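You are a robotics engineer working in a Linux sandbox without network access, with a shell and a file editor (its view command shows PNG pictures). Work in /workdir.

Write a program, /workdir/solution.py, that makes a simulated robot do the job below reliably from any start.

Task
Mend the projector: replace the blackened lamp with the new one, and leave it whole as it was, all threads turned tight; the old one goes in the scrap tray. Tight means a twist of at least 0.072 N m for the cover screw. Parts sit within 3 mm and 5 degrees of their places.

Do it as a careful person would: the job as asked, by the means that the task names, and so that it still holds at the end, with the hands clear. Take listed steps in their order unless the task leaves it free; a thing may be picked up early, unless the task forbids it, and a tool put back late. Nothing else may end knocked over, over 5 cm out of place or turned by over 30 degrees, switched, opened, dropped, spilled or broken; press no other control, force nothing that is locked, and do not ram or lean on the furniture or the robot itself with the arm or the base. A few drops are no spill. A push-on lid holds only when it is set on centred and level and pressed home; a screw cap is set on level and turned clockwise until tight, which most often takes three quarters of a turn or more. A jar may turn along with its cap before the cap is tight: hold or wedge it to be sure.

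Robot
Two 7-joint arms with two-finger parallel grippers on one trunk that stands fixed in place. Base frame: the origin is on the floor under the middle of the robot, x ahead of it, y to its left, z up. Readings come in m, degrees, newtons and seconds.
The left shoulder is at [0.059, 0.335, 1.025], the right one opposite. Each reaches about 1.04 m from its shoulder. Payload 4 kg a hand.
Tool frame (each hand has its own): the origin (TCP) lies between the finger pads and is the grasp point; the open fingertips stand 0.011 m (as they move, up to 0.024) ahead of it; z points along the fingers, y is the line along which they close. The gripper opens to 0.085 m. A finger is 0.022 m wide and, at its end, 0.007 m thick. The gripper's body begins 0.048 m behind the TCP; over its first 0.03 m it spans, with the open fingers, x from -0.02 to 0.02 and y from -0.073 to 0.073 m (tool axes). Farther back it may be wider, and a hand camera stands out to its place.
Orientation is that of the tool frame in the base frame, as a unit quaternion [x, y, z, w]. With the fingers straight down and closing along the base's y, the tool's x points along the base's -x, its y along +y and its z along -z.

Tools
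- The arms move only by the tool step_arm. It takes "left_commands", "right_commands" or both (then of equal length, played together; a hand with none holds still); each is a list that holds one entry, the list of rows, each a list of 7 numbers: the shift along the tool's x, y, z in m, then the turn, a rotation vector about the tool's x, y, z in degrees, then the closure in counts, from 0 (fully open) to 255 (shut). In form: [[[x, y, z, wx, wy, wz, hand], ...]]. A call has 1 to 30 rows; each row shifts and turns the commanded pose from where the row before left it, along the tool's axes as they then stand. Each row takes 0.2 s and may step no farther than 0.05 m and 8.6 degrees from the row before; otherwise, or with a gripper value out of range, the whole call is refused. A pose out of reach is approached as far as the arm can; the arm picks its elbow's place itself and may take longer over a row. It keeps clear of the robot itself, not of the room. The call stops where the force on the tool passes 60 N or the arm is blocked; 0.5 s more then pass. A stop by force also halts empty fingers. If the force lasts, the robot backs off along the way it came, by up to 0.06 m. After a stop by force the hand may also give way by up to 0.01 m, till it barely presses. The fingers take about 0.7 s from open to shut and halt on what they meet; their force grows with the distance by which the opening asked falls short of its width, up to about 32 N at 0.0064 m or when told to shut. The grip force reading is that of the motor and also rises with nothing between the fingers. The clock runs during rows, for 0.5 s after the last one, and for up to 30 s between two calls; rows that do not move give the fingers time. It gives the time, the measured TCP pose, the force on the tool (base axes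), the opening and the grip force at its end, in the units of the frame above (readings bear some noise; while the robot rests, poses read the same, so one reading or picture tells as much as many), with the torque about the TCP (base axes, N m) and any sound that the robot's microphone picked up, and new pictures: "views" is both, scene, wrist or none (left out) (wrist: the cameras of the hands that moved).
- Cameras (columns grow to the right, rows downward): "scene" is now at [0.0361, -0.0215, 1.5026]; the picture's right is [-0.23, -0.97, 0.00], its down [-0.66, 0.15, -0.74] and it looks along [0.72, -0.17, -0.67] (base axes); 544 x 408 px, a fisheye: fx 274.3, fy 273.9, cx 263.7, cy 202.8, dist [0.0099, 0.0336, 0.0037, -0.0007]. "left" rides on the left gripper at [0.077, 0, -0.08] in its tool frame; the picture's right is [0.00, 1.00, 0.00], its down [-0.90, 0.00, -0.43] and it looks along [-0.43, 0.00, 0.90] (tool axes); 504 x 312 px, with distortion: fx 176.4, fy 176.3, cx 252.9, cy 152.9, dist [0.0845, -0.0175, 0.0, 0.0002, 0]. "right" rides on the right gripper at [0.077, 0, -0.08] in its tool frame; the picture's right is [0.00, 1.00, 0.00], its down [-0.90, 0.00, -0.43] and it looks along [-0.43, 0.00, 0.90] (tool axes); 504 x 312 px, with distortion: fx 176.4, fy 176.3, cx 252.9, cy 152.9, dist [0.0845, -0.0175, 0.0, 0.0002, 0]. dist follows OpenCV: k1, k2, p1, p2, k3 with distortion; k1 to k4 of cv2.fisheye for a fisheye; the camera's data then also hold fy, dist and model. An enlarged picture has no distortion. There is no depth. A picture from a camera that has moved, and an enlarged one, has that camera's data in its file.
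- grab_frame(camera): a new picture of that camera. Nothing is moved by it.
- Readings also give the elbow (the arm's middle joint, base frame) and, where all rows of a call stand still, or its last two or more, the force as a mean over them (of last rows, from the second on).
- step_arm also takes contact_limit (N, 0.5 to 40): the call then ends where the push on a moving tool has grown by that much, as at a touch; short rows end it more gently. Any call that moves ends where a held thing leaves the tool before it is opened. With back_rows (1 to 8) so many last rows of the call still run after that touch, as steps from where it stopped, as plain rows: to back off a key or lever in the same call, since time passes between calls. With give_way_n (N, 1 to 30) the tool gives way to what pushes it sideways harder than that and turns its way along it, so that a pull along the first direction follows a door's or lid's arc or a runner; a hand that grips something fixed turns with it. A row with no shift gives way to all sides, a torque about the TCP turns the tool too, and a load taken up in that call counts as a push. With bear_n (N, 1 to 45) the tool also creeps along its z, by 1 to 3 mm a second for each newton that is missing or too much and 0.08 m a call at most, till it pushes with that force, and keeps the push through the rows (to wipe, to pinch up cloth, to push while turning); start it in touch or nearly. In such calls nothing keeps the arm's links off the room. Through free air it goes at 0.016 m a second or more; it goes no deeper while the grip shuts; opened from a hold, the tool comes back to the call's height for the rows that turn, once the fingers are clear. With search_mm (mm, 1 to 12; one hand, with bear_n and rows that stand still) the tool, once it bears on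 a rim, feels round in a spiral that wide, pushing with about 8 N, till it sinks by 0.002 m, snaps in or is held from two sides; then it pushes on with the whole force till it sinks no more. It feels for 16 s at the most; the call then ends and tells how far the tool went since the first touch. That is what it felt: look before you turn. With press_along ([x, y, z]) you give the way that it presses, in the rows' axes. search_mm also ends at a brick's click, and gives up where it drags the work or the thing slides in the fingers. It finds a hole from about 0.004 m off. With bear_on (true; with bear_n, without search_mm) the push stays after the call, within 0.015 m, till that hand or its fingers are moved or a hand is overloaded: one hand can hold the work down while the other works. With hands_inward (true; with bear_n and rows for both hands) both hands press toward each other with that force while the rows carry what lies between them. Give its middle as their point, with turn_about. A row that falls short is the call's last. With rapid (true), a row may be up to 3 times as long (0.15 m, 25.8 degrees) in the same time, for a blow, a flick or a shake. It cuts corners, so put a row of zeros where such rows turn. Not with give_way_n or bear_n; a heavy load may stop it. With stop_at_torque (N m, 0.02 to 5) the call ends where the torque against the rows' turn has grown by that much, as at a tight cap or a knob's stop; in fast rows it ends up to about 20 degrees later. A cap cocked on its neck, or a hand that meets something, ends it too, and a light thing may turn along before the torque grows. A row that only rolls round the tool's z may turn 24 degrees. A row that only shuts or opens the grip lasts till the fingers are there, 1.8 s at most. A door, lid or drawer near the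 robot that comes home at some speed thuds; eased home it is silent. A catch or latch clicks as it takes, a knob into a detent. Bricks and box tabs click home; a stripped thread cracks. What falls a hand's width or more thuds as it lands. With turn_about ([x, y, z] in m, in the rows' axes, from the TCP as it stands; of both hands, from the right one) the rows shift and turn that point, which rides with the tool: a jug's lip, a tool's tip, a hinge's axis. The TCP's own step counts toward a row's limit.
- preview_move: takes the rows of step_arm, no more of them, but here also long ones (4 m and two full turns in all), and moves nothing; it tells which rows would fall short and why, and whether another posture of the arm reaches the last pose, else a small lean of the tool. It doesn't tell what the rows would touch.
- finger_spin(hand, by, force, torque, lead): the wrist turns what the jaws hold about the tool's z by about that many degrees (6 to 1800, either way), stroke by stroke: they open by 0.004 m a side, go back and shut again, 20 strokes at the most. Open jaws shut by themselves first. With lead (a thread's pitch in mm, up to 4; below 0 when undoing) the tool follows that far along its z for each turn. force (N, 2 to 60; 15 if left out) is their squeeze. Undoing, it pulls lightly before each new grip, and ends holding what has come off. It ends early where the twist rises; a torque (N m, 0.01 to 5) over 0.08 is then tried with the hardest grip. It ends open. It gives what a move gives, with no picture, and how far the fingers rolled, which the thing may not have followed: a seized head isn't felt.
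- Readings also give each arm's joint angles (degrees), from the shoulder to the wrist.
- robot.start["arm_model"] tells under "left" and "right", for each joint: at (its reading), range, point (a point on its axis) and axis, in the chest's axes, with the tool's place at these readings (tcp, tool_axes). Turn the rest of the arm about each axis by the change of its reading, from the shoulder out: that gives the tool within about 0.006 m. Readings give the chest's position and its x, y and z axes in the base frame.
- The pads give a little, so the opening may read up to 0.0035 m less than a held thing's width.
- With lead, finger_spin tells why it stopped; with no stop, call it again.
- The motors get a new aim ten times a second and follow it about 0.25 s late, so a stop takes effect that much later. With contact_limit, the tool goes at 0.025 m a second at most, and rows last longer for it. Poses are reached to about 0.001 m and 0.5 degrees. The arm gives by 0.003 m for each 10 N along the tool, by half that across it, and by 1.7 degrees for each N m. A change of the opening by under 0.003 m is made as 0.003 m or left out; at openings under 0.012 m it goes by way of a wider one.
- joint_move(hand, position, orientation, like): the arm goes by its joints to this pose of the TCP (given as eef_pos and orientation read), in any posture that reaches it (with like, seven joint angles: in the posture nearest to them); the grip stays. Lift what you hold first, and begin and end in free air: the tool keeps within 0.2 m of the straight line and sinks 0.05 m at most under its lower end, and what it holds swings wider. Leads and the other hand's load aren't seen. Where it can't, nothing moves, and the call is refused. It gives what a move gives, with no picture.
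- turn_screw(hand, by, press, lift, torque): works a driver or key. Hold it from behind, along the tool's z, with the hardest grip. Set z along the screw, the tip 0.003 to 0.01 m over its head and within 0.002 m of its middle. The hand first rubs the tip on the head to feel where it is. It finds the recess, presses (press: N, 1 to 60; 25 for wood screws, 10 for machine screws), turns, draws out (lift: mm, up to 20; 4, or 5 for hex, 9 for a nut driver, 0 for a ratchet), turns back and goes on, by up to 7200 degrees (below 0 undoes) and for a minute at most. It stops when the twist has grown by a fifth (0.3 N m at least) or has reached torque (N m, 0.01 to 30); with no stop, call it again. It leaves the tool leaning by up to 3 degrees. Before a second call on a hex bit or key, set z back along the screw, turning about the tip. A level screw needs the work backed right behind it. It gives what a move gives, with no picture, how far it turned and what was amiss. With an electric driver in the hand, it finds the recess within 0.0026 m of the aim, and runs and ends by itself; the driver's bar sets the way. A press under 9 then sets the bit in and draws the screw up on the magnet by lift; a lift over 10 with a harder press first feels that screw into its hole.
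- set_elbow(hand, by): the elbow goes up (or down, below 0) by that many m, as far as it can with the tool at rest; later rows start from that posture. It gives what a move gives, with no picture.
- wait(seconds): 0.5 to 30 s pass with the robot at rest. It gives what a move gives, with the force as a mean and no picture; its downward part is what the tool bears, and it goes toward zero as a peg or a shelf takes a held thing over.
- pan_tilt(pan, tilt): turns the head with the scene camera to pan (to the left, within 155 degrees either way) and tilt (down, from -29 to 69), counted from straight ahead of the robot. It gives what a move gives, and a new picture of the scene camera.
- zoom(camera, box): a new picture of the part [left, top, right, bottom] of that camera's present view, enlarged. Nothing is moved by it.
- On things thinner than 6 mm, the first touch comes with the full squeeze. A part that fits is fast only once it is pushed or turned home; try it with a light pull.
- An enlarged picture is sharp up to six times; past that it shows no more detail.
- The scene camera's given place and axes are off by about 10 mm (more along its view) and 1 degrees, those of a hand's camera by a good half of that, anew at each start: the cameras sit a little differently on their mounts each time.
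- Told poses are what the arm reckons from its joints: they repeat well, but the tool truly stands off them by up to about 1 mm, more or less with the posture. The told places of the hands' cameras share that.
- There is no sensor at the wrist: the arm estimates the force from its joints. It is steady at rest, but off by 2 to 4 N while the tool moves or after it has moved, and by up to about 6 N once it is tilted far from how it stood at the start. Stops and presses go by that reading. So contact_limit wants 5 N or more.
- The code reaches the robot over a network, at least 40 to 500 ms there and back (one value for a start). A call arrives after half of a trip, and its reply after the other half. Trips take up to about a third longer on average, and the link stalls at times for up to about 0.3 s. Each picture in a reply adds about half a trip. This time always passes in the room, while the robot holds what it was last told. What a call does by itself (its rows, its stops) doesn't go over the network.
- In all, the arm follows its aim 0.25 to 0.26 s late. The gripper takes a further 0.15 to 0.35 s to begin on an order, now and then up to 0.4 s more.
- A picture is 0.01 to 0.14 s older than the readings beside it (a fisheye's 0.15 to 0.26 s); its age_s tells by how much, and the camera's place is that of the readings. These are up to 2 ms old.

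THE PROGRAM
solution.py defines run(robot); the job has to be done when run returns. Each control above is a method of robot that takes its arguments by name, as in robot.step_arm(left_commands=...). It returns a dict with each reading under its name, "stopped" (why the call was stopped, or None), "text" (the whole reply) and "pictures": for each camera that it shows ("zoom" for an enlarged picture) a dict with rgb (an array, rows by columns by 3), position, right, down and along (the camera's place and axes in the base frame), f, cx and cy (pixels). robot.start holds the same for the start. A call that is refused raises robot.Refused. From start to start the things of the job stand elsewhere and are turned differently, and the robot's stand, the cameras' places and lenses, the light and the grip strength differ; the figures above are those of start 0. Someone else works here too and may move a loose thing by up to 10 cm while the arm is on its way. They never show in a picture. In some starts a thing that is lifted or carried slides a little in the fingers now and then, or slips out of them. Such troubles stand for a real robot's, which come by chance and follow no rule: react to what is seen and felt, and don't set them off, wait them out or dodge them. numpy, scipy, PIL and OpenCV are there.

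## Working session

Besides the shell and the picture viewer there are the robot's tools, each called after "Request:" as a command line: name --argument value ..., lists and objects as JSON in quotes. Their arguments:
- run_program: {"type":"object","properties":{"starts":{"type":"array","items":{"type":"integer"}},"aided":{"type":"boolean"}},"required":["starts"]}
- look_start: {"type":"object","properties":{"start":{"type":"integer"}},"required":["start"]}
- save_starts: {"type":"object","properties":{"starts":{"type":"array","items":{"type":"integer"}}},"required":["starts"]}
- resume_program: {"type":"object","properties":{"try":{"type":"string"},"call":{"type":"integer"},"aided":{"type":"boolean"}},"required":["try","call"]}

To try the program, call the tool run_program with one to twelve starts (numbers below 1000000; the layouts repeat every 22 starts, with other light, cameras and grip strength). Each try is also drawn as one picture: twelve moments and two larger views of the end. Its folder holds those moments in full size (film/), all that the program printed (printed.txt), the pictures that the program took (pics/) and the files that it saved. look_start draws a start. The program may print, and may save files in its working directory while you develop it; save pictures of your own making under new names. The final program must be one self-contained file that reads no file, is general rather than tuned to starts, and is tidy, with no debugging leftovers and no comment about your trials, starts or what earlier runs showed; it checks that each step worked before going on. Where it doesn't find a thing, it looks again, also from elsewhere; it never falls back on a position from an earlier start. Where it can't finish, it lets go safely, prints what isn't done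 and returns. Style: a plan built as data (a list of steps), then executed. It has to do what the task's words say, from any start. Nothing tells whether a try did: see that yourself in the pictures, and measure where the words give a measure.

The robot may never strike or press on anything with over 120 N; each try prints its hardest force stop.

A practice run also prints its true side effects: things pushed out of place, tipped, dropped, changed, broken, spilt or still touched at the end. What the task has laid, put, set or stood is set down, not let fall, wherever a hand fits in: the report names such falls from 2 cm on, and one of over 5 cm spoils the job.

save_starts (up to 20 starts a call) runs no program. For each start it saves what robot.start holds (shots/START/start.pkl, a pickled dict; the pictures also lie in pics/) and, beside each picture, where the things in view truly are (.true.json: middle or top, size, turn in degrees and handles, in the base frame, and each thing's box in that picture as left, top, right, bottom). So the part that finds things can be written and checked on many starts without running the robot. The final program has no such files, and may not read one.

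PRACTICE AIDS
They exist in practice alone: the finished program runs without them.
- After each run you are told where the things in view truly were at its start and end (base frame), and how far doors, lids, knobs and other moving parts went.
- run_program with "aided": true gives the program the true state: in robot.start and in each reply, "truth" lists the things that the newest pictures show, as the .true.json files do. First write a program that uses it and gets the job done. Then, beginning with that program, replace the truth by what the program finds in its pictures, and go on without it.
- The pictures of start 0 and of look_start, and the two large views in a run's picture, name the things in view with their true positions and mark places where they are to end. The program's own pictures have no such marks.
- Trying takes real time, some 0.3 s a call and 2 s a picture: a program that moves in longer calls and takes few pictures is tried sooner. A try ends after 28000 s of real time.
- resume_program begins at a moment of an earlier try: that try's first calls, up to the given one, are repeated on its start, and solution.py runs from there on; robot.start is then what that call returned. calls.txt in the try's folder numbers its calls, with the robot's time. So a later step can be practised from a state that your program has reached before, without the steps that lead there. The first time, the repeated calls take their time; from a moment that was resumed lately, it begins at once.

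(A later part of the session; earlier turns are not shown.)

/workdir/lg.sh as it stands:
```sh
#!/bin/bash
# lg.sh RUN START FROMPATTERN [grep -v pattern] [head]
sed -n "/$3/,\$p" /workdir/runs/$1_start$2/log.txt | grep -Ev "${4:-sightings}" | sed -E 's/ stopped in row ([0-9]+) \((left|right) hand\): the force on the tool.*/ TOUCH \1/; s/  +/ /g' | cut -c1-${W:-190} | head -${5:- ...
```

Request:
run_program --starts '[1,2,6,16,18,20,13,5]' --aided true

```text
start 1: the program ran to its end; ended at 492 s after 322 calls; force stops 0; side effects: none; picture: runs/042_start1/film.png
truly, at the start (base frame, m): projector middle [0.535, 0.442, 0.81], turned -62.0 degrees; lamp middle [0.819, 0.433, 0.776], turned -78.0 degrees; lamp cover middle [0.562, 0.389, 0.843], turned -62.0 degrees; cover screw middle [0.532, 0.414, 0.882], turned -62.0 degrees; scrap tray top [0.437, 0.664, 0.744], turned -56.0 degrees; scrap tray middle [0.437, 0.664, 0.752], turned -56.0 degrees; stubby screwdriver middle [0.755, 0.325, 0.764], turned -50.0 degrees
truly, at the end (base frame, m): projector middle [0.535, 0.442, 0.81], turned -62.0 degrees; lamp middle [0.82, 0.433, 0.776], turned -78.0 degrees; lamp cover middle [0.562, 0.389, 0.843], turned -62.0 degrees; cover screw middle [0.592, 0.364, 0.882], turned -63.0 degrees; cover screw middle [0.532, 0.414, 0.882], turned -50.0 degrees; stubby screwdriver middle [0.756, 0.326, 0.764], turned -51.0 degrees; projector board middle [0.79, 0.276, 0.75], turned -50.0 degrees; projector leaflet middle [0.818, 0.743, 0.873], turned -64.0 degrees; scrap tray middle [0.437, 0.664, 0.752], turned -56.0 degrees
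The projector is mended.

start 2: the program crashed; ended at 591 s after 377 calls; force stops 0; side effects: pj driver is still touched; picture: runs/042_start2/film.png
truly, at the start (base frame, m): projector middle [0.596, 0.149, 0.81], turned -76.0 degrees; lamp middle [0.843, -0.049, 0.752], turned -90.0 degrees; lamp cover middle [0.611, 0.091, 0.843], turned -76.0 degrees; cover screw middle [0.587, 0.123, 0.882], turned -76.0 degrees; scrap tray top [0.671, 0.38, 0.744], turned -122.0 degrees; scrap tray middle [0.671, 0.38, 0.752], turned -122.0 degrees
truly, at the end (base frame, m): projector middle [0.596, 0.149, 0.81], turned -76.0 degrees; lamp middle [0.581, -0.254, 0.776], turned -99.0 degrees; lamp cover middle [0.611, 0.091, 0.843], turned -76.0 degrees; cover screw middle [0.634, 0.06, 0.882], turned -89.0 degrees; cover screw middle [0.587, 0.123, 0.882], turned -68.0 degrees; scrap tray top [0.671, 0.38, 0.744], turned -122.0 degrees; stubby screwdriver middle [0.657, -0.103, 0.765], turned -85.0 degrees; projector board middle [0.651, -0.169, 0.75], turned -89.0 degrees; projector leaflet middle [0.96, 0.158, 0.873], turned -103.0 degrees
The projector is mended.
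Traceback (most recent call last):
  File "solution.py", line 1730, in run
    if EXPERIMENT: EXPERIMENT(STATE['job'])
                   ~~~~~~~~~~^^^^^^^^^^^^^^
  File "solution.py", line 1759, in EXPERIMENT
    job.put_driver_back()
    ~~~~~~~~~~~~~~~~~~~^^
  File "solution.py", line 1378, in put_driver_back
    self.carry(self.driver, None, [turned_about(home, handle, tilt * across) for tilt in (0, 6, -6, 12, 18)])
    ~~~~~~~~~~^^^^^^^^^^^^^^^^^^^^^^^^^^^^^^^^^^^^^^^^^^^^^^^^^^^^^^^^^^^^^^^^^^^^^^^^^^^^^^^^^^^^^^^^^^^^^^^
  File "solution.py", line 1186, in carry
    self.put(self.take(part, anchor, places), anchor, places)
    ~~~~~~~~^^^^^^^^^^^^^^^^^^^^^^^^^^^^^^^^^^^^^^^^^^^^^^^^^
  File "solution.py", line 1145, in put
    raise Trouble(f"the {part.name} does not rest on the table")
<run_path>.Trouble: the screwdriver does not rest on the table

start 6: the program crashed; ended at 295 s after 189 calls; force stops 1, the hardest at 65 N; side effects: pj driver on the floor; picture: runs/042_start6/film.png
truly, at the start (base frame, m): projector middle [0.696, 0.137, 0.81], turned -116.0 degrees; lamp middle [0.73, -0.056, 0.776], turned 50.0 degrees; lamp cover middle [0.67, 0.084, 0.843], turned -116.0 degrees; scrap tray top [0.724, 0.367, 0.744], turned -107.0 degrees; stubby screwdriver middle [0.682, -0.105, 0.764], turned -87.0 degrees; projector board middle [0.68, -0.166, 0.75], turned -87.0 degrees
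truly, at the end (base frame, m): projector middle [0.708, 0.121, 0.81], turned -102.0 degrees; lamp middle [0.567, 0.529, 0.768], turned 137.0 degrees; lamp cover middle [0.696, 0.063, 0.843], turned -102.0 degrees; cover screw middle [0.703, 0.024, 0.882], turned -102.0 degrees; cover screw middle [0.688, 0.101, 0.882], turned -71.0 degrees; scrap tray top [0.724, 0.367, 0.744], turned -107.0 degrees; projector board middle [0.68, -0.166, 0.75], turned -87.0 degrees; scrap tray middle [0.724, 0.367, 0.752], turned -107.0 degrees; projector leaflet middle [0.966, 0.078, 0.873], turned -87.0 degrees
The projector is mended.
Traceback (most recent call last):
  File "solution.py", line 1754, in EXPERIMENT
    job.drive(arm,screw,way,10); b=truth_screw(job,arm,screw)
    ~~~~~~~~~^^^^^^^^^^^^^^^^^^
  File "solution.py", line 1522, in drive
    arm.play(arm.rows(arc(arm.pose, tip, -way * 5, 2.5)))
    ~~~~~~~~^^^^^^^^^^^^^^^^^^^^^^^^^^^^^^^^^^^^^^^^^^^^^
  File "solution.py", line 666, in play
    raise Trouble(f"the {lost.name} slipped out of the fingers")
<run_path>.Trouble: the screwdriver slipped out of the fingers

During handling of the above exception, another exception occurred:

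Traceback (most recent call last):
  File "solution.py", line 1730, in run
    if EXPERIMENT: EXPERIMENT(STATE['job'])
                   ~~~~~~~~~~^^^^^^^^^^^^^^
  File "solution.py", line 1758, in EXPERIMENT
    log('TRIAL',e,r,'TROUBLE',t); job.recover(); arm=job.take_driver()
                                                     ~~~~~~~~~~~~~~~^^
  File "solution.py", line 1364, in take_driver
    self.find(self.driver)
    ~~~~~~~~~^^^^^^^^^^^^^
  File "solution.py", line 1007, in find
    if not self.verify(part, likely):
           ~~~~~~~~~~~^^^^^^^^^^^^^^
  File "solution.py", line 972, in verify
    self.go(arm, pose)
    ~~~~~~~^^^^^^^^^^^
  File "solution.py", line 873, in go
    arm.travel(pose, self.table + 0.25)
    ~~~~~~~~~~^^^^^^^^^^^^^^^^^^^^^^^^^
  File "solution.py", line 717, in travel
    self.move(above(goal), full_turns())
    ~~~~~~~~~^^^^^^^^^^^^^^^^^^^^^^^^^^^
  File "solution.py", line 680, in move
    raise Trouble(f"the {self.name} arm did not get where it should")
<run_path>.Trouble: the right arm did not get where it should

start 16: the program ran to its end; ended at 520 s after 328 calls; force stops 0; side effects: none; picture: runs/042_start16/film.png
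truly, at the start (base frame, m): projector middle [0.552, 0.443, 0.81], turned -31.0 degrees; lamp middle [0.675, 0.317, 0.776], turned -106.0 degrees; lamp cover middle [0.603, 0.412, 0.843], turned -31.0 degrees; cover screw middle [0.642, 0.407, 0.882], turned -31.0 degrees; cover screw middle [0.564, 0.418, 0.882], turned -31.0 degrees; scrap tray top [0.431, 0.69, 0.744], turned -32.0 degrees; scrap tray middle [0.431, 0.69, 0.752], turned -32.0 degrees
truly, at the end (base frame, m): projector middle [0.552, 0.443, 0.81], turned -31.0 degrees; lamp middle [0.675, 0.317, 0.776], turned -106.0 degrees; lamp cover middle [0.603, 0.412, 0.843], turned -31.0 degrees; cover screw middle [0.642, 0.407, 0.882], turned -67.0 degrees; cover screw middle [0.564, 0.418, 0.882], turned -39.0 degrees; stubby screwdriver middle [0.771, 0.334, 0.765], turned -48.0 degrees; projector board middle [0.806, 0.285, 0.75], turned -47.0 degrees; projector leaflet middle [0.829, 0.684, 0.873], turned -49.0 degrees
The projector is mended.

start 18: the program crashed; ended at 246 s after 158 calls; force stops 0; side effects: none; picture: runs/042_start18/film.png
truly, at the start (base frame, m): projector middle [0.589, 0.144, 0.81], turned -79.0 degrees; lamp middle [0.833, -0.03, 0.752], turned 93.0 degrees; lamp cover middle [0.6, 0.086, 0.843], turned -79.0 degrees; cover screw middle [0.579, 0.118, 0.882], turned -79.0 degrees; scrap tray top [0.681, 0.392, 0.744], turned -110.0 degrees; scrap tray middle [0.681, 0.392, 0.752], turned -110.0 degrees
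truly, at the end (base frame, m): projector middle [0.589, 0.144, 0.81], turned -79.0 degrees; lamp middle [0.716, -0.244, 0.776], turned 122.0 degrees; lamp cover middle [0.6, 0.086, 0.843], turned -79.0 degrees; cover screw middle [0.579, 0.118, 0.882], turned -79.0 degrees; scrap tray top [0.681, 0.392, 0.744], turned -110.0 degrees; stubby screwdriver middle [0.673, -0.108, 0.764], turned -83.0 degrees; projector board middle [0.671, -0.172, 0.75], turned -86.0 degrees; projector leaflet middle [0.991, 0.242, 0.873], turned -71.0 degrees
The projector is mended.
Traceback (most recent call last):
  File "solution.py", line 1730, in run
    if EXPERIMENT: EXPERIMENT(STATE['job'])
                   ~~~~~~~~~~^^^^^^^^^^^^^^
  File "solution.py", line 1747, in EXPERIMENT
    job.head.face(job.hole_of(s)); arm=job.take_driver()
                                       ~~~~~~~~~~~~~~~^^
  File "solution.py", line 1368, in take_driver
    arm = self.take(self.driver, None, [])
  File "solution.py", line 1648, in g
    r=f(s,*a,**k)
  File "solution.py", line 1109, in take
    arm.move(shifted(grasp, HOVER * Z))
    ~~~~~~~~^^^^^^^^^^^^^^^^^^^^^^^^^^^
  File "solution.py", line 675, in move
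    self.play(self.rows(line(self.pose, goal, 0.035, full_turns)) + self.still())
    ~~~~~~~~~^^^^^^^^^^^^^^^^^^^^^^^^^^^^^^^^^^^^^^^^^^^^^^^^^^^^^^^^^^^^^^^^^^^^
  File "solution.py", line 666, in play
    raise Trouble(f"the {lost.name} slipped out of the fingers")
<run_path>.Trouble: the screwdriver slipped out of the fingers

start 20: the program crashed; ended at 475 s after 253 calls; force stops 0; side effects: pj driver is still touched; picture: runs/042_start20/film.png
truly, at the start (base frame, m): projector middle [0.693, -0.06, 0.81], turned -78.0 degrees; lamp middle [0.837, -0.314, 0.753], turned -97.0 degrees; lamp cover middle [0.705, -0.118, 0.843], turned -78.0 degrees; cover screw middle [0.683, -0.086, 0.882], turned -78.0 degrees; scrap tray top [0.676, 0.17, 0.744], turned -100.0 degrees; stubby screwdriver middle [0.672, -0.315, 0.764], turned -95.0 degrees; projector board middle [0.661, -0.374, 0.75], turned -95.0 degrees; scrap tray middle [0.676, 0.17, 0.752], turned -100.0 degrees
truly, at the end (base frame, m): projector middle [0.693, -0.06, 0.81], turned -78.0 degrees; lamp middle [0.552, 0.092, 0.768], turned -81.0 degrees; lamp cover middle [0.705, -0.118, 0.843], turned -78.0 degrees; scrap tray top [0.676, 0.17, 0.744], turned -100.0 degrees; stubby screwdriver middle [0.682, -0.092, 1.015], turned -106.0 degrees; projector leaflet middle [0.965, 0.026, 0.873], turned -73.0 degrees; scrap tray middle [0.676, 0.17, 0.752], turned -100.0 degrees; projector board middle [0.661, -0.374, 0.75], turned -95.0 degrees
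The projector is mended.
Traceback (most recent call last):
  File "solution.py", line 1730, in run
    if EXPERIMENT: EXPERIMENT(STATE['job'])
                   ~~~~~~~~~~^^^^^^^^^^^^^^
  File "solution.py", line 1754, in EXPERIMENT
    job.drive(arm,screw,way,10); b=truth_screw(job,arm,screw)
    ~~~~~~~~~^^^^^^^^^^^^^^^^^^
  File "solution.py", line 1503, in drive
    self.approach(self.projector, lambda: Option(0, arm, arm.pose), short_of_cover)
    ~~~~~~~~~~~~~^^^^^^^^^^^^^^^^^^^^^^^^^^^^^^^^^^^^^^^^^^^^^^^^^^^^^^^^^^^^^^^^^^
  File "solution.py", line 1672, in ap
    return _ap(s,thing,p,look)
  File "solution.py", line 1022, in approach
    self.go(option.arm, lookout(option))
    ~~~~~~~^^^^^^^^^^^^^^^^^^^^^^^^^^^^^
  File "solution.py", line 871, in go
    self.make_way()
    ~~~~~~~~~~~~~^^
  File "solution.py", line 865, in make_way
    self.rest(self.at_work)
    ~~~~~~~~~^^^^^^^^^^^^^^
  File "solution.py", line 860, in rest
    arm.untangle(pose)
    ~~~~~~~~~~~~^^^^^^
  File "solution.py", line 624, in untangle
    self.read(self.robot.joint_move(hand=self.name, position=goal[:3, 3].tolist(), like=EASY_JOINTS,
              ~~~~~~~~~~~~~~~~~~~~~^^^^^^^^^^^^^^^^^^^^^^^^^^^^^^^^^^^^^^^^^^^^^^^^^^^^^^^^^^^^^^^^^
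  File "solution.py", line 1600, in g
    r=f(**k); STATE['calls']+=1; STATE['t']=r.get('t',STATE['t'])
Refused: it found no way there; nothing moved

start 13: the program crashed; ended at 245 s after 150 calls; force stops 0; side effects: pj driver is still touched; picture: runs/042_start13/film.png
truly, at the start (base frame, m): projector middle [0.701, 0.141, 0.81], turned -77.0 degrees; lamp middle [0.594, -0.044, 0.776], turned 70.0 degrees; lamp cover middle [0.714, 0.083, 0.843], turned -77.0 degrees; scrap tray top [0.724, 0.377, 0.744], turned -110.0 degrees; stubby screwdriver middle [0.655, -0.092, 0.764], turned -89.0 degrees; projector board middle [0.651, -0.152, 0.75], turned -89.0 degrees
truly, at the end (base frame, m): projector middle [0.701, 0.141, 0.81], turned -77.0 degrees; lamp middle [0.565, 0.537, 0.768], turned 67.0 degrees; lamp cover middle [0.714, 0.083, 0.843], turned -77.0 degrees; scrap tray top [0.724, 0.377, 0.744], turned -110.0 degrees; stubby screwdriver middle [0.732, 0.051, 1.022], turned -171.0 degrees; projector leaflet middle [0.975, 0.17, 0.873], turned -91.0 degrees; projector board middle [0.651, -0.152, 0.75], turned -89.0 degrees; scrap tray middle [0.724, 0.377, 0.752], turned -110.0 degrees
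The projector is mended.
Traceback (most recent call last):
  File "solution.py", line 1730, in run
    if EXPERIMENT: EXPERIMENT(STATE['job'])
                   ~~~~~~~~~~^^^^^^^^^^^^^^
  File "solution.py", line 1754, in EXPERIMENT
    job.drive(arm,screw,way,10); b=truth_screw(job,arm,screw)
    ~~~~~~~~~^^^^^^^^^^^^^^^^^^
  File "solution.py", line 1503, in drive
    self.approach(self.projector, lambda: Option(0, arm, arm.pose), short_of_cover)
    ~~~~~~~~~~~~~^^^^^^^^^^^^^^^^^^^^^^^^^^^^^^^^^^^^^^^^^^^^^^^^^^^^^^^^^^^^^^^^^^
  File "solution.py", line 1672, in ap
    return _ap(s,thing,p,look)
  File "solution.py", line 1022, in approach
    self.go(option.arm, lookout(option))
    ~~~~~~~^^^^^^^^^^^^^^^^^^^^^^^^^^^^^
  File "solution.py", line 871, in go
    self.make_way()
    ~~~~~~~~~~~~~^^
  File "solution.py", line 865, in make_way
    self.rest(self.at_work)
    ~~~~~~~~~^^^^^^^^^^^^^^
  File "solution.py", line 860, in rest
    arm.untangle(pose)
    ~~~~~~~~~~~~^^^^^^
  File "solution.py", line 624, in untangle
    self.read(self.robot.joint_move(hand=self.name, position=goal[:3, 3].tolist(), like=EASY_JOINTS,
              ~~~~~~~~~~~~~~~~~~~~~^^^^^^^^^^^^^^^^^^^^^^^^^^^^^^^^^^^^^^^^^^^^^^^^^^^^^^^^^^^^^^^^^
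  File "solution.py", line 1600, in g
    r=f(**k); STATE['calls']+=1; STATE['t']=r.get('t',STATE['t'])
Refused: it found no way there; nothing moved

start 5: the program ran to its end; ended at 430 s after 310 calls; force stops 0; side effects: none; picture: runs/042_start5/film.png
truly, at the start (base frame, m): projector middle [0.65, 0.033, 0.81], turned -100.0 degrees; lamp middle [0.803, -0.198, 0.776], turned 113.0 degrees; lamp cover middle [0.639, -0.025, 0.843], turned -100.0 degrees; scrap tray top [0.757, 0.266, 0.744], turned -86.0 degrees; stubby screwdriver middle [0.705, -0.19, 0.764], turned -91.0 degrees; projector board middle [0.699, -0.25, 0.75], turned -91.0 degrees
truly, at the end (base frame, m): projector middle [0.65, 0.033, 0.81], turned -100.0 degrees; lamp middle [0.803, -0.198, 0.776], turned 113.0 degrees; lamp cover middle [0.639, -0.025, 0.843], turned -100.0 degrees; scrap tray top [0.757, 0.266, 0.744], turned -86.0 degrees; stubby screwdriver middle [0.708, -0.188, 0.765], turned -93.0 degrees; projector board middle [0.699, -0.25, 0.75], turned -91.0 degrees; projector leaflet middle [1.026, -0.014, 0.873], turned -77.0 degrees; scrap tray middle [0.757, 0.266, 0.752], turned -86.0 degrees
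The projector is mended.
```

```bash
cd /workdir && for s in 1 2 6 16 20 13 5; do echo == $s; grep -E 'TRIAL|TROUBLE' runs/042_start$s/log.txt | sed -E 's/  +/ /g' | cut -c1-150; done; grep -h ELBOW runs/042_*/log.txt | cut -c1-140 | head -12
```

```text
== 1
 181 c119 TRIAL (0, 0) 0 1 None -28.0 turned None
 215 c140 TRIAL (0, 0) 1 1 -62.0 -28.0 turned 34.0
 248 c161 TRIAL (1.5, 0) 1 -1 -28.0 -42.0 turned 14.0
 281 c181 TRIAL (-1.5, 0) 1 -1 -28.0 -72.0 turned 44.0
 310 c202 TRIAL (1.5, 0) 0 1 -42.0 -19.0 turned 23.0
 338 c223 TRIAL (-1.5, 0) 0 1 -72.0 -39.0 turned 33.0
 372 c244 TRIAL (0, 1) 1 -1 -19.0 -63.0 turned 44.0
 406 c265 TRIAL (0, -1) 1 -1 -39.0 -84.0 turned 45.0
 434 c286 TRIAL (0, 1) 0 1 -63.0 -63.0 turned 0.0
 461 c305 TRIAL (0, -1) 0 1 -83.0 -50.0 turned 33.0
== 2
 281 c173 TRIAL (0, 0) 0 1 None -76.0 turned None
 316 c195 TRIAL (0, 0) 1 1 None -41.0 turned None
 348 c216 TRIAL (1.5, 0) 1 -1 -76.0 -76.0 turned -0.0
 383 c238 TRIAL (-1.5, 0) 1 -1 None -83.0 turned None
 414 c259 TRIAL (1.5, 0) 0 1 -76.0 -38.0 turned 38.0
 444 c281 TRIAL (-1.5, 0) 0 1 None -47.0 turned None
 478 c302 TRIAL (0, 1) 1 -1 -38.0 -89.0 turned 51.0
 511 c322 TRIAL (0, -1) 1 -1 None -98.0 turned None
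 540 c343 TRIAL (0, 1) 0 1 -89.0 -89.0 turned 0.0
 569 c365 TRIAL (0, -1) 0 1 None -68.0 turned None
== 6
 220 c143 TRIAL (0, 0) 0 1 None -116.0 turned None
 250 c161 TRIAL (0, 0) 1 1 -116.0 -85.0 turned 31.0
 282 c182 TRIAL (1.5, 0) 1 TROUBLE the screwdriver slipped out of the fingers
 log('TRIAL',e,r,'TROUBLE',t); job.recover(); arm=job.take_driver()
== 16
 183 c119 TRIAL (0, 0) 0 1 -31.0 0.0 turned 31.0
 223 c141 TRIAL (0, 0) 1 1 -31.0 2.0 turned 33.0
 262 c163 TRIAL (1.5, 0) 1 -1 0.0 -44.0 turned 44.0
 303 c185 TRIAL (-1.5, 0) 1 -1 2.0 -46.0 turned 48.0
 340 c208 TRIAL (1.5, 0) 0 1 -44.0 -17.0 turned 27.0
 366 c227 TRIAL (-1.5, 0) 0 1 -46.0 -18.0 turned 28.0
 399 c248 TRIAL (0, 1) 1 -1 -17.0 -67.0 turned 50.0
 433 c269 TRIAL (0, -1) 1 -1 -18.0 -69.0 turned 51.0
 461 c290 TRIAL (0, 1) 0 1 -67.0 -67.0 turned 0.0
 489 c311 TRIAL (0, -1) 0 1 -69.0 -39.0 turned 30.0
== 20
 334 c181 TRIAL (0, 0) 0 1 None -40.0 turned None
 377 c204 TRIAL (0, 0) 1 1 None -39.0 turned None
 428 c227 TRIAL (1.5, 0) 1 -1 -40.0 -83.0 turned 43.0
 469 c248 TRIAL (-1.5, 0) 1 -1 -39.0 -43.0 turned 4.0
== 13
 241 c145 TRIAL (0, 0) 0 1 None -42.0 turned None
== 5
 137 c108 TRIAL (0, 0) 0 1 None -65.0 turned None
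 169 c129 TRIAL (0, 0) 1 1 -100.0 -69.0 turned 31.0
 203 c151 TRIAL (1.5, 0) 1 -1 None -117.0 turned None
 233 c169 TRIAL (-1.5, 0) 1 -1 -69.0 -120.0 turned 51.0
 261 c191 TRIAL (1.5, 0) 0 1 None -117.0 turned None
 289 c212 TRIAL (-1.5, 0) 0 1 -120.0 -91.0 turned 29.0
 319 c231 TRIAL (0, 1) 1 -1 None -116.0 turned None
 353 c253 TRIAL (0, -1) 1 -1 -91.0 -91.0 turned -0.0
 377 c272 TRIAL (0, 1) 0 1 None -116.0 turned None
 403 c293 TRIAL (0, -1) 0 1 -91.0 -91.0 turned 0.0
  315 c190     ELBOW [3.3, 37.1, 56.2, 81.5, -63.7, 90.8, -66.3] [-21.3, 29.5, 11.4, 80.4, -42.8, 73.6, -78.8] None
  131 c83     ELBOW [-24.3, 78.0, -57.5, 45.5, 8.3, 94.0, 110.8] [-11.2, 68.3, -8.3, 46.5, -32.5, 98.7, 131.0] None
  166 c101     ELBOW [64.3, 54.5, 41.2, 87.2, 15.6, 52.2, -105.5] [45.6, 48.9, 7.3, 86.2, 44.5, 62.9, -127.2] None
   38 c20     ELBOW [-32.9, 41.0, -42.5, 73.5, -13.6, 63.8, 80.7] [-17.3, 35.1, -11.4, 74.3, -35.5, 70.0, 95.4] None
  188 c103     ELBOW [22.2, 70.0, 42.3, 45.6, -0.2, 94.8, -116.5] [14.8, 66.7, 17.7, 45.1, 19.6, 96.3, -126.6] None
  342 c186     ELBOW [2.1, 50.3, -64.5, 70.3, 79.6, 80.3, 94.2] [22.7, 36.8, -14.7, 71.3, 44.5, 57.8, 107.2] None
  393 c209     ELBOW [-25.6, 62.3, -87.8, 69.4, 54.9, 63.4, -166.3] [-5.7, 37.8, -20.9, 70.6, -17.3, 51.0, -122.7] None
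  325 c235     ELBOW [44.2, 49.8, 69.6, 70.8, -80.3, 92.5, -82.2] [25.1, 37.6, 23.0, 69.8, -50.6, 70.3, -92.1] None
  138 c94     ELBOW [17.5, 50.2, 52.6, 82.3, -21.0, 60.7, -71.5] [-0.2, 42.3, 17.5, 81.4, 9.2, 58.5, -94.8] None
```

```bash
cd /workdir && echo 6; W=210 ./lg.sh 042 6 ' c161 TRIAL' 'sightings|plan |preview|swings' 22; echo 13;  W=210 ./lg.sh 042 13 'taken screwdriver' 'sightings|plan |preview' 14; echo 20; W=210 ./lg.sh 042 20 ' c227 TRIAL' 'sightings|plan |preview' 14
```

```text
6
 250 c161 TRIAL (0, 0) 1 1 -116.0 -85.0 turned 31.0
 250 c164 grip screwdriver v032 sc 0.88 moved [ 1.2 0.7 -5. ] turn [-0.1 3.5 0.5] w 0.0349 new err [ 2. -0.5 0.6] yaw 66.4/-119.0 tilt 3.0/81
 254 c166 examine right projector v033 score 0.97 [0.6719 0.0842 0.8077] d 0.27 err [2.3 0.5 0.5] yaw -116.3/-116.0 tilt 0.0/0
 258 c170 grip screwdriver v034 sc 0.88 moved [ 0. -0. -0.1] turn [-0. 0.1 -0. ] w 0.0349 new err [ 1.4 -0.7 0.2] yaw 62.9/-120.0 tilt 0.3/84
 266 c176 right 11 {'contact_limit': 5} [0.6632, 0.0341, 0.9628] F [1.3, 1.4, -0.5] T -0.23 w 0.0349 g 41.5 j [13, 51, 2, 102, -123, 67, -22] TOUCH 9
 272 c177 right 28 {'bear_n': 3.1} [0.6639, 0.0341, 0.9628] F [1.6, 1.6, 2.3] T -0.16 w 0.0349 g 40.8 j [12, 52, 2, 102, -123, 67, -22] 
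 276 c178 right 23 {'bear_n': 3.1} [0.6379, 0.065, 0.9488] F [3.3, 9.4, 13.9] T -1.06 w 0.034 g 0.0 j [41, 54, 13, 117, -177, 79, -5] TOUCH 15
 277 c179 right 3 {} [0.6358, 0.0583, 0.9475] F [1.9, 3.8, -1.0] T -0.59 w 0.0 g 36.1 j [16, 56, -17, 117, -166, 75, 16] heard: thud | stops so far: 1, the hardest at 65 N
 279 c180 right 7 {'contact_limit': 30} [0.6364, 0.0586, 0.9594] F [1.9, 4.1, -2.4] T -0.61 w 0.0 g 36.2 j [16, 54, -17, 117, -167, 73, 16] stops so far: 1, the hardest at 65 N
 280 c181 right 2 {} [0.6361, 0.0578, 0.9795] F [2.0, 3.1, -0.3] T -0.48 w 0.0 g 35.7 j [16, 51, -18, 117, -167, 71, 15] stops so far: 1, the hardest at 65 N
 282 c182 right 6 {} [0.6342, 0.0377, 0.9789] F [2.6, 0.8, -0.8] T 0.07 w 0.0 g 36.2 j [-2, 56, -16, 96, -104, 66, -19] stops so far: 1, the hardest at 65 N
 282 c182 TRIAL (1.5, 0) 1 TROUBLE the screwdriver slipped out of the fingers
 283 c183 right 1 {} [0.6344, 0.0376, 0.979] F [2.6, 0.8, -0.8] T 0.09 w 0.012 g 0.1 j [-2, 56, -16, 96, -104, 66, -19] stops so far: 1, the hardest at 65 N
 285 c184 right 6 {'contact_limit': 20} [0.6343, 0.0374, 1.0091] F [3.1, 0.3, -3.2] T 0.06 w 0.012 g 0.1 j [-2, 52, -16, 97, -104, 65, -22] stops so far: 1, the hardest at 65 N
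 286 c185 right 2 {} [0.635, 0.0374, 0.9913] F [0.9, -0.1, -0.9] T -0.07 w 0.012 g 0.1 j [-2, 55, -16, 96, -104, 65, -20] stops so far: 1, the hardest at 65 N
 288 c186 right 1 {} [0.635, 0.0374, 0.991] F [0.9, -0.1, -0.9] T -0.08 w 0.0853 g 0.0 j [-2, 55, -16, 96, -104, 65, -20] stops so far: 1, the hardest at 65 N
 293 c187 right 30 {} [0.5823, -0.0159, 0.9913] F [-0.7, 1.9, 0.8] T -0.5 w 0.0853 g 0.1 j [69, 27, 39, 103, -174, -17, -176] right hand out of reach, approached as far as the arm can: row 26 (row 26: joint 5, 
 294 c188 right 5 {} [0.5826, -0.0174, 0.9922] F [-1.1, 2.4, 0.6] T -0.55 w 0.0853 g 0.0 j [68, 27, 39, 104, -174, -17, -176] right hand out of reach, approached as far as the arm can: row 1 (row 1: joint 5, 7 
 295 c189 right 11 {} [0.5827, -0.0181, 0.9925] F [-1.4, 2.7, 0.1] T -0.56 w 0.0853 g 0.0 j [69, 27, 40, 103, -174, -18, -176] right hand out of reach, approached as far as the arm can: row 1 (row 1: joint 5, 7
 295 c189 Traceback (most recent call last):
 File "solution.py", line 1754, in EXPERIMENT
 job.drive(arm,screw,way,10); b=truth_screw(job,arm,screw)
13
 201 c121 taken screwdriver w 0.0355 g 28.6 j [37.7, 62.1, 31.5, 41.8, -18.3, 84.0, -108.2]
 201 c124 grip screwdriver v026 sc 0.87 moved [ 0.4 1. -0.1] turn [-0.1 0.9 1.3] w 0.0355 new err [0.1 0.3 0.7] yaw 89.2/-90.0 tilt 84.3/0
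 201 c124 swings right 0 radial 30 [[-6.0, 96.0, -6.0, 53.0], [-6.0, 21.0, -6.0, 27.0]] w 0.0355 tilt 74
 213 c128 examine right projector v027 score 0.98 [0.7141 0.0829 0.8086] d 0.27 err [-0.3 -0.1 1.4] yaw -77.0/-77.0 tilt 0.0/0
 217 c129 swings right 0 radial 30 [[-6.0, 96.0, -6.0, 53.0], [-6.0, 21.0, -6.0, 27.0]] w 0.0355 tilt 74
 218 c132 grip screwdriver v028 sc 0.87 moved [-0.9 -0.1 1.6] turn [-0. -0.1 0. ] w 0.0355 new err [ 2.6 -1.5 1. ] yaw -6.5/-178.0 tilt 0.1/84
 228 c138 right 11 {'contact_limit': 5} [0.7221, 0.053, 0.9639] F [4.9, 2.1, -0.1] T -0.09 w 0.0355 g 28.9 j [80, 69, 65, 85, 50, 12, 62] TOUCH 10
 229 c139 right 3 {'bear_n': 5.5} [0.722, 0.0529, 0.9636] F [3.6, 2.3, 3.9] T -0.05 w 0.0355 g 28.3 j [80, 70, 65, 85, 50, 12, 62] 
 234 c140 right 22 {'bear_n': 5.5} [0.7255, 0.0396, 0.9632] F [1.0, 0.1, 3.2] T 0.16 w 0.0355 g 29.1 j [60, 88, 94, 100, 19, -88, 86] 
 236 c141 right 3 {} [0.7246, 0.0401, 0.9632] F [4.8, 2.5, 4.7] T 0.01 w 0.0355 g 28.7 j [64, 88, 94, 103, 19, -82, 84] 
 238 c142 right 7 {'contact_limit': 30} [0.7251, 0.0408, 0.9716] F [1.2, 0.8, -0.7] T -0.26 w 0.0355 g 29.3 j [64, 87, 95, 102, 21, -82, 84] 
 241 c145 TRIAL (0, 0) 0 1 None -42.0 turned None
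 241 c148 grip screwdriver v029 sc 0.88 moved [-0.2 -0.4 1.2] turn [-0. -1.2 -0.3] w 0.0355 new err [ 1.5 -0.1 0.9] yaw 2.4/-171.0 tilt 1.2/85
 241 c148 swings right 1 radial 35 [[44.0, 101.0, 81.0, 20.0], [5.0, 101.0, 81.0, 20.0]] w 0.0355 tilt 73
20
 428 c227 TRIAL (1.5, 0) 1 -1 -40.0 -83.0 turned 43.0
 428 c229 grip screwdriver v040 sc 0.85 moved [ 1.3 0.3 -2.6] turn [0. 2.8 0.2] w 0.0355 new err [0.2 1.6 0.7] yaw 57.8/-118.0 tilt 2.5/82
 428 c229 swings right 1 radial 22 [[-35.0, 106.0, 50.0, -55.0], [31.0, 106.0, 50.0, -19.0]] w 0.0355 tilt 67
 433 c231 examine right projector v041 score 0.97 [ 0.7051 -0.1173 0.8067] d 0.27 err [-0.2 0.9 -0.5] yaw -78.0/-78.0 tilt 0.0/0
 435 c232 swings right 1 radial 22 [[-35.0, 106.0, 49.0, -55.0], [31.0, 106.0, 49.0, -19.0]] w 0.0355 tilt 67
 438 c235 grip screwdriver v042 sc 0.85 moved [-3.7 0. 5.8] turn [ 0. -6.1 0.1] w 0.0355 new err [1.2 1.9 0.7] yaw 49.8/-123.0 tilt 6.1/84
 448 c241 right 11 {'contact_limit': 5} [0.6736, -0.0959, 0.9659] F [-4.6, -0.2, 1.6] T -0.36 w 0.0355 g 25.1 j [-36, 60, -70, 105, -62, -10, -58] TOUCH 9
 455 c242 right 28 {'bear_n': 5.1} [0.6734, -0.0954, 0.9656] F [-1.3, 1.4, 3.6] T -0.15 w 0.0355 g 24.8 j [-36, 61, -72, 105, -60, -11, -59] 
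 460 c243 right 23 {'bear_n': 5.1} [0.6698, -0.0862, 0.9653] F [-2.3, -3.6, 5.1] T 0.05 w 0.0355 g 25.4 j [-2, 65, -76, 105, -54, -92, -111] 
 462 c244 right 3 {} [0.6698, -0.0864, 0.9653] F [-2.8, 0.0, 4.1] T -0.22 w 0.0355 g 25.2 j [-6, 64, -77, 108, -52, -87, -109] 
 464 c245 right 7 {'contact_limit': 30} [0.6699, -0.0856, 0.9721] F [-1.4, -0.6, -5.4] T 0.0 w 0.0355 g 25.4 j [-6, 63, -78, 108, -53, -86, -108] 
 469 c248 TRIAL (-1.5, 0) 1 -1 -39.0 -43.0 turned 4.0
 469 c251 grip screwdriver v043 sc 0.86 moved [ 4.5 0.2 -8.1] turn [-0. 7.1 0.1] w 0.0355 new err [-0.1 0.9 1.2] yaw 70.4/-106.0 tilt 7.1/76
 469 c251 swings right 0 radial 15 [[-54.0, 96.0, -15.0, 55.0], [24.0, 96.0, 75.0, 21.0]] w 0.0355 tilt 68
```

```bash
cd /workdir && echo 5; W=150 ./lg.sh 042 5 'taken screwdriver' 'sightings|plan |preview|swings|contact_limit.: 30|left 3 |right 3 ' 75; echo 2;  W=210 ./lg.sh 042 2 ' c365 TRIAL' 'sightings|plan |preview' 6; echo 18; W=210 ./lg.sh 042 18 'plan screwdriver' 'sightings|plan |preview' 6
```

```text
5
 108 c85 taken screwdriver w 0.0357 g 40.1 j [23.6, 61.0, 22.5, 41.4, -14.8, 80.9, -101.6]
 108 c88 grip screwdriver v021 sc 0.87 moved [0.7 0.8 0.2] turn [-0. 0.8 0.8] w 0.0357 new err [ 0.5 0.7 -1. ] yaw 87.6/-92.0 tilt 84.3/0
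 113 c91 examine right projector v022 score 0.97 [ 0.6398 -0.0239 0.8075] d 0.27 err [0.3 1.7 0.3] yaw -100.2/-100.0 tilt 0.0/0
 117 c95 grip screwdriver v023 sc 0.89 moved [ 0. -0.1 -0.3] turn [-0. 0.3 -0. ] w 0.0357 new err [0.5 0.4 0.6] yaw 58.5/-114.0 tilt 0.2/85
 125 c101 right 11 {'contact_limit': 5} [0.6401, -0.0756, 0.9642] F [-1.0, -1.8, -3.1] T 0.19 w 0.0357 g 39.8 j [-13, 49, -18, 112, -114, 58, -12] TOU
 131 c103 right 22 {'bear_n': 2.1} [0.6538, -0.0777, 0.9621] F [1.3, 0.5, 2.6] T -0.02 w 0.0357 g 40.4 j [-6, 78, -13, 32, -60, 105, -67] 
 137 c108 TRIAL (0, 0) 0 1 None -65.0 turned None
 137 c110 grip screwdriver v024 sc 0.86 moved [ 0. 0. -0.4] turn [-0. 0.2 0.1] w 0.0357 new err [ 0.1 -0.3 0.8] yaw 79.1/-98.0 tilt 0.4/84
 140 c112 examine right projector v025 score 0.97 [ 0.6398 -0.0241 0.8075] d 0.27 err [0.3 1.4 0.3] yaw -100.2/-100.0 tilt 0.0/0
 144 c116 grip screwdriver v026 sc 0.87 moved [-0.2 -0.6 0.7] turn [-0. -1.7 -0.5] w 0.0344 new err [0.2 0.1 0.4] yaw 59.1/-117.0 tilt 1.5/85
 152 c122 right 11 {'contact_limit': 5} [0.6241, 0.003, 0.9645] F [-0.5, -1.8, -3.5] T 0.21 w 0.0344 g 39.8 j [-5, 48, -22, 113, -126, 52, -7] TOUCH 8
 158 c123 right 28 {'bear_n': 2.0} [0.6254, 0.0036, 0.9631] F [1.3, -1.8, 1.8] T 0.12 w 0.0344 g 39.5 j [-4, 48, -22, 113, -127, 53, -6] 
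 164 c124 right 23 {'bear_n': 2.0} [0.6358, 0.0026, 0.9624] F [3.0, -1.3, 2.0] T 0.16 w 0.0344 g 40.1 j [0, 75, -15, 36, -58, 98, -67] 
 169 c129 TRIAL (0, 0) 1 1 -100.0 -69.0 turned 31.0
 169 c132 grip screwdriver v027 sc 0.87 moved [ 0.5 0.3 -2.6] turn [-0. 1.9 0.2] w 0.0344 new err [1.3 0.1 0.3] yaw 80.0/-105.0 tilt 1.3/83
 173 c134 examine right projector v028 score 0.97 [ 0.6398 -0.0243 0.8073] d 0.27 err [0.4 1.2 0.1] yaw -100.2/-100.0 tilt 0.0/0
 178 c138 grip screwdriver v029 sc 0.85 moved [-1.6 -0.3 4.3] turn [-0. -3.4 -0.3] w 0.0341 new err [0.1 0.7 1. ] yaw 112.1/-73.0 tilt 3.2/87
 187 c144 right 11 {'contact_limit': 5} [0.6513, -0.0731, 0.9652] F [2.7, 0.2, -3.1] T 0.44 w 0.0341 g 40.0 j [-6, 75, -16, 34, -55, 102, -68] TOUCH 7
 193 c145 right 28 {'bear_n': 1.0} [0.6523, -0.0741, 0.9622] F [3.3, -3.1, 0.8] T 0.14 w 0.0341 g 40.0 j [-6, 76, -16, 34, -54, 102, -67] 
 198 c146 right 22 {'bear_n': 1.0} [0.6412, -0.0728, 0.9621] F [6.9, -0.5, -0.9] T -0.03 w 0.0341 g 39.7 j [-17, 48, -25, 111, -112, 50, -13] 
 203 c151 TRIAL (1.5, 0) 1 -1 None -117.0 turned None
 203 c153 grip screwdriver v030 sc 0.89 moved [ 0.2 0. -1.1] turn [-0. 0.9 -0. ] w 0.0341 new err [ 0.8 -0.4 0.2] yaw 79.2/-107.0 tilt 1.5/82
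 207 c155 examine right projector v031 score 0.98 [ 0.6399 -0.024 0.8078] d 0.27 err [0.5 1.5 0.6] yaw -100.3/-100.0 tilt 0.0/0
 210 c159 grip screwdriver v032 sc 0.90 moved [-3. -0.2 6.4] turn [-0. -5.1 -0.2] w 0.0341 new err [0.8 1.4 0.5] yaw 110.0/-93.0 tilt 5.0/88
 216 c162 right 11 {'contact_limit': 5} [0.6357, 0.0014, 0.9624] F [0.7, -0.1, -3.4] T -0.06 w 0.0341 g 40.2 j [-2, 69, -19, 46, -52, 89, -67] TOUCH 1
 222 c163 right 28 {'bear_n': 2.6} [0.6357, 0.0015, 0.9619] F [0.3, -2.0, 2.7] T -0.13 w 0.0341 g 39.9 j [-2, 70, -20, 46, -52, 89, -67] 
 228 c164 right 23 {'bear_n': 2.6} [0.6239, 0.0026, 0.9615] F [0.5, 0.6, 1.4] T 0.03 w 0.0341 g 39.4 j [-6, 45, -27, 114, -133, 43, -4] 
 233 c169 TRIAL (-1.5, 0) 1 -1 -69.0 -120.0 turned 51.0
 233 c172 grip screwdriver v033 sc 0.88 moved [ 0.5 -0.1 -1.2] turn [0. 0.8 0. ] w 0.0341 new err [0.4 0.7 0.5] yaw 80.0/-104.0 tilt 0.6/84
 236 c174 examine right projector v034 score 0.98 [ 0.6399 -0.024 0.8075] d 0.27 err [0.5 1.5 0.3] yaw -100.3/-100.0 tilt 0.0/0
 241 c178 grip screwdriver v035 sc 0.89 moved [-0.3 0.1 0.8] turn [0. 0.2 0. ] w 0.0341 new err [1.9 0.9 0.3] yaw 42.0/-146.0 tilt 0.1/84
 249 c184 right 11 {'contact_limit': 5} [0.6394, -0.0702, 0.9642] F [0.6, -0.7, -1.8] T 0.22 w 0.0341 g 39.9 j [-4, 42, -20, 122, -148, 52, 2] TOUCH 8
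 255 c186 right 23 {'bear_n': 3.2} [0.6514, -0.0752, 0.9641] F [1.2, -0.7, 3.4] T 0.14 w 0.0341 g 39.9 j [-12, 63, -17, 63, -59, 81, -58] 
 261 c191 TRIAL (1.5, 0) 0 1 None -117.0 turned None
 261 c193 grip screwdriver v036 sc 0.89 moved [ 0.3 -0.1 -0.8] turn [ 0. -0.2 -0.1] w 0.0341 new err [ 1.1 -0.3 1. ] yaw 76.3/-112.0 tilt 1.1/85
 264 c195 examine right projector v037 score 0.97 [ 0.6398 -0.0241 0.8076] d 0.27 err [0.4 1.4 0.4] yaw -100.2/-100.0 tilt 0.0/0
 268 c199 grip screwdriver v038 sc 0.87 moved [-0.1 0.1 0.3] turn [-0. 0.5 -0. ] w 0.0341 new err [ 1.1 0.6 -0.3] yaw 40.6/-149.0 tilt 0.6/84
 277 c205 right 11 {'contact_limit': 5} [0.6203, 0.0038, 0.9622] F [0.8, 1.0, -1.2] T -0.08 w 0.0341 g 40.2 j [20, 40, -3, 123, -160, 56, -4] TOUCH 10
 283 c207 right 22 {'bear_n': 3.8} [0.6317, -0.0012, 0.9613] F [1.4, -2.0, 2.9] T 0.0 w 0.0341 g 40.1 j [1, 57, -3, 74, -75, 78, -50] 
 289 c212 TRIAL (-1.5, 0) 0 1 -120.0 -91.0 turned 29.0
 289 c215 grip screwdriver v039 sc 0.89 moved [ 0.1 -0.1 -0.4] turn [ 0. -0.4 0.1] w 0.0341 new err [1.1 0.8 0.2] yaw 79.9/-105.0 tilt 0.7/85
 292 c217 examine right projector v040 score 0.98 [ 0.6398 -0.0239 0.8074] d 0.27 err [0.4 1.6 0.2] yaw -100.3/-100.0 tilt 0.0/0
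 295 c221 grip screwdriver v041 sc 0.90 moved [ 0. 0. -0.1] turn [ 0. 0.1 -0. ] w 0.0341 new err [0.8 0.6 0.2] yaw 62.0/-123.0 tilt 0.3/84
 301 c224 right 11 {'contact_limit': 5} [0.6414, -0.0731, 0.9642] F [0.4, -0.3, -1.2] T -0.03 w 0.0341 g 40.0 j [-9, 45, -13, 108, -105, 54, -26] TOUC
 307 c225 right 28 {'bear_n': 5.2} [0.6418, -0.0723, 0.9639] F [2.0, 0.6, 4.3] T 0.03 w 0.0341 g 40.1 j [-9, 45, -13, 108, -106, 55, -24] 
 312 c226 right 23 {'bear_n': 5.2} [0.6335, -0.0582, 0.9601] F [-4.0, 3.5, 5.4] T 0.41 w 0.0341 g 40.0 j [85, 64, 72, 124, -176, 38, -66] 
 319 c231 TRIAL (0, 1) 1 -1 None -116.0 turned None
 319 c233 grip screwdriver v042 sc 0.90 moved [-0.3 -0.3 0.1] turn [ 0. -0. -0.2] w 0.0341 new err [0.7 0.1 0.8] yaw 76.2/-105.0 tilt 0.8/84
 325 c235 ELBOW [44.2, 49.8, 69.6, 70.8, -80.3, 92.5, -82.2] [25.1, 37.6, 23.0, 69.8, -50.6, 70.3, -92.1] None
 325 c236 examine right projector v043 score 0.98 [ 0.6399 -0.0243 0.8073] d 0.27 err [0.4 1.3 0.1] yaw -100.1/-100.0 tilt 0.0/0
 328 c240 grip screwdriver v044 sc 0.89 moved [-0.2 0.1 0.5] turn [ 0. -0.5 0. ] w 0.0341 new err [0.1 0.6 0.4] yaw 87.7/-102.0 tilt 0.4/84
 336 c246 right 11 {'contact_limit': 5} [0.6322, 0.0017, 0.9641] F [1.9, -0.1, -1.6] T 0.09 w 0.0341 g 39.9 j [5, 54, 2, 81, -82, 76, -48] TOUCH 8
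 342 c247 right 28 {'bear_n': 3.7} [0.6324, 0.0029, 0.9642] F [3.8, 1.0, 3.4] T 0.35 w 0.0341 g 40.3 j [5, 54, 2, 81, -82, 76, -47] 
 347 c248 right 19 {'bear_n': 3.7} [0.6266, 0.0077, 0.9608] F [3.4, 0.6, -1.5] T 0.09 w 0.0341 g 39.5 j [24, 40, 2, 122, -159, 56, -7] 
 353 c253 TRIAL (0, -1) 1 -1 -91.0 -91.0 turned -0.0
 353 c256 grip screwdriver v045 sc 0.90 moved [ 0. -0. -0.2] turn [0. 0.2 0. ] w 0.0341 new err [ 1.1 -0.3 -0.2] yaw 79.9/-101.0 tilt 0.7/84
 356 c258 examine right projector v046 score 0.98 [ 0.6399 -0.0242 0.8075] d 0.27 err [0.4 1.3 0.3] yaw -100.2/-100.0 tilt 0.0/0
 360 c262 grip screwdriver v047 sc 0.92 moved [-2.2 0.2 4. ] turn [-0. -2.4 0.1] w 0.0341 new err [0.8 0.8 0.7] yaw 43.0/-150.0 tilt 2.7/87
 366 c265 right 11 {'contact_limit': 5} [0.6374, -0.0724, 0.9623] F [-0.9, -1.9, -2.3] T -0.07 w 0.0341 g 40.2 j [4, 38, -8, 122, -142, 50, -10] TOUCH
 372 c267 right 23 {'bear_n': 2.5} [0.6496, -0.0773, 0.9618] F [0.6, -3.7, 3.1] T 0.08 w 0.0341 g 40.0 j [-6, 61, -7, 62, -63, 85, -57] 
 377 c272 TRIAL (0, 1) 0 1 None -116.0 turned None
 377 c274 grip screwdriver v048 sc 0.90 moved [-0.2 -0. 0.1] turn [ 0. -0.7 -0. ] w 0.0341 new err [0.6 0.9 0.7] yaw 75.8/-112.0 tilt 0.7/84
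 381 c276 examine right projector v049 score 0.97 [ 0.6398 -0.024 0.8072] d 0.27 err [0.3 1.5 0. ] yaw -100.2/-100.0 tilt 0.0/0
 384 c280 grip screwdriver v050 sc 0.91 moved [ 0.1 0. -0.1] turn [ 0. -0. 0.] w 0.0341 new err [ 1.5 -0.2 1.1] yaw 67.8/-121.0 tilt 0.1/84
 392 c286 right 11 {'contact_limit': 5} [0.6279, 0.0018, 0.9638] F [-1.0, -1.1, -1.1] T -0.01 w 0.0341 g 39.8 j [-3, 45, -16, 103, -101, 47, -32] TOUC
 398 c288 right 20 {'bear_n': 2.5} [0.6371, 0.0006, 0.9621] F [-2.5, -0.3, 2.1] T 0.05 w 0.0341 g 39.5 j [3, 74, -11, 32, -56, 100, -70] 
 403 c293 TRIAL (0, -1) 0 1 -91.0 -91.0 turned 0.0
 403 c293 taken screwdriver w 0.0341 g 39.7 j [-4.3, 46.2, -15.2, 90.9, -80.2, 56.2, -48.3]
 403 c294 grip screwdriver v051 sc 0.89 moved [ 0.1 0. -0.3] turn [0. 0.1 0.1] w 0.0341 new err [0.5 0.2 0.8] yaw 79.3/-106.0 tilt 0.6/84
 410 c298 grip screwdriver v052 sc 0.88 moved [-0. 0. 0.] turn [0. 0. 0.] w 0.0341 new err [ 0.8 1.1 -1.1] yaw 87.6/-93.0 tilt 77.6/12
 424 c305 right 30 {'contact_limit': 6} [0.7065, -0.1638, 0.7795] F [0.3, 2.6, -2.5] T -0.26 w 0.0341 g 39.6 j [25, 67, 22, 44, -13, 73, -104] TOUCH 2
 430 c310 examine right screwdriver v053 score 0.71 [ 0.709 -0.2332 0.7509] d 0.21 err [ 0.5 0.8 -1.3] yaw 90.8/-93.0 tilt 77.8/2
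 430 c310 END real 552
2
 569 c365 TRIAL (0, -1) 0 1 None -68.0 turned None
 569 c365 taken screwdriver w 0.034 g 30.0 j [-12.1, 41.3, -4.0, 91.6, -66.0, 74.1, -49.1]
 569 c366 grip screwdriver v061 sc 0.86 moved [-0. -0. -0.2] turn [-0. 0.6 -0. ] w 0.034 new err [-0.5 -1.2 0.4] yaw -84.7/87.0 tilt 0.9/83
 579 c370 grip screwdriver v062 sc 0.93 moved [ 0.3 0.1 -0.6] turn [ 0. -0.3 -0.1] w 0.034 new err [-0.5 0.7 0. ] yaw 90.4/-90.0 tilt 83.1/10
 591 c377 left 30 {'contact_limit': 6} [0.6532, -0.076, 0.7954] F [0.9, 1.0, 0.4] T 0.1 w 0.0316 g 29.4 j [22, 64, -14, 50, -5, 57, 65] TOUCH 6
 591 c377 Traceback (most recent call last):
18
 232 c148 examine left screwdriver v030 score 0.78 [ 0.6745 -0.1572 0.7545] d 0.21 err [ 0.9 1.8 -1.3] yaw 93.1/-86.0 tilt 83.5/0
 246 c158 left 3 {} [0.6708, -0.0794, 0.8622] F [0.8, 0.4, -0.7] T -0.09 w 0.0 g 22.2 j [19, 64, -25, 41, 6, 66, 56] stopped in row 3 (left hand): the held thing left the tool; the comman 
 246 c158 Traceback (most recent call last):
 File "solution.py", line 1730, in run
 if EXPERIMENT: EXPERIMENT(STATE['job'])
 ~~~~~~~~~~^^^^^^^^^^^^^^
```

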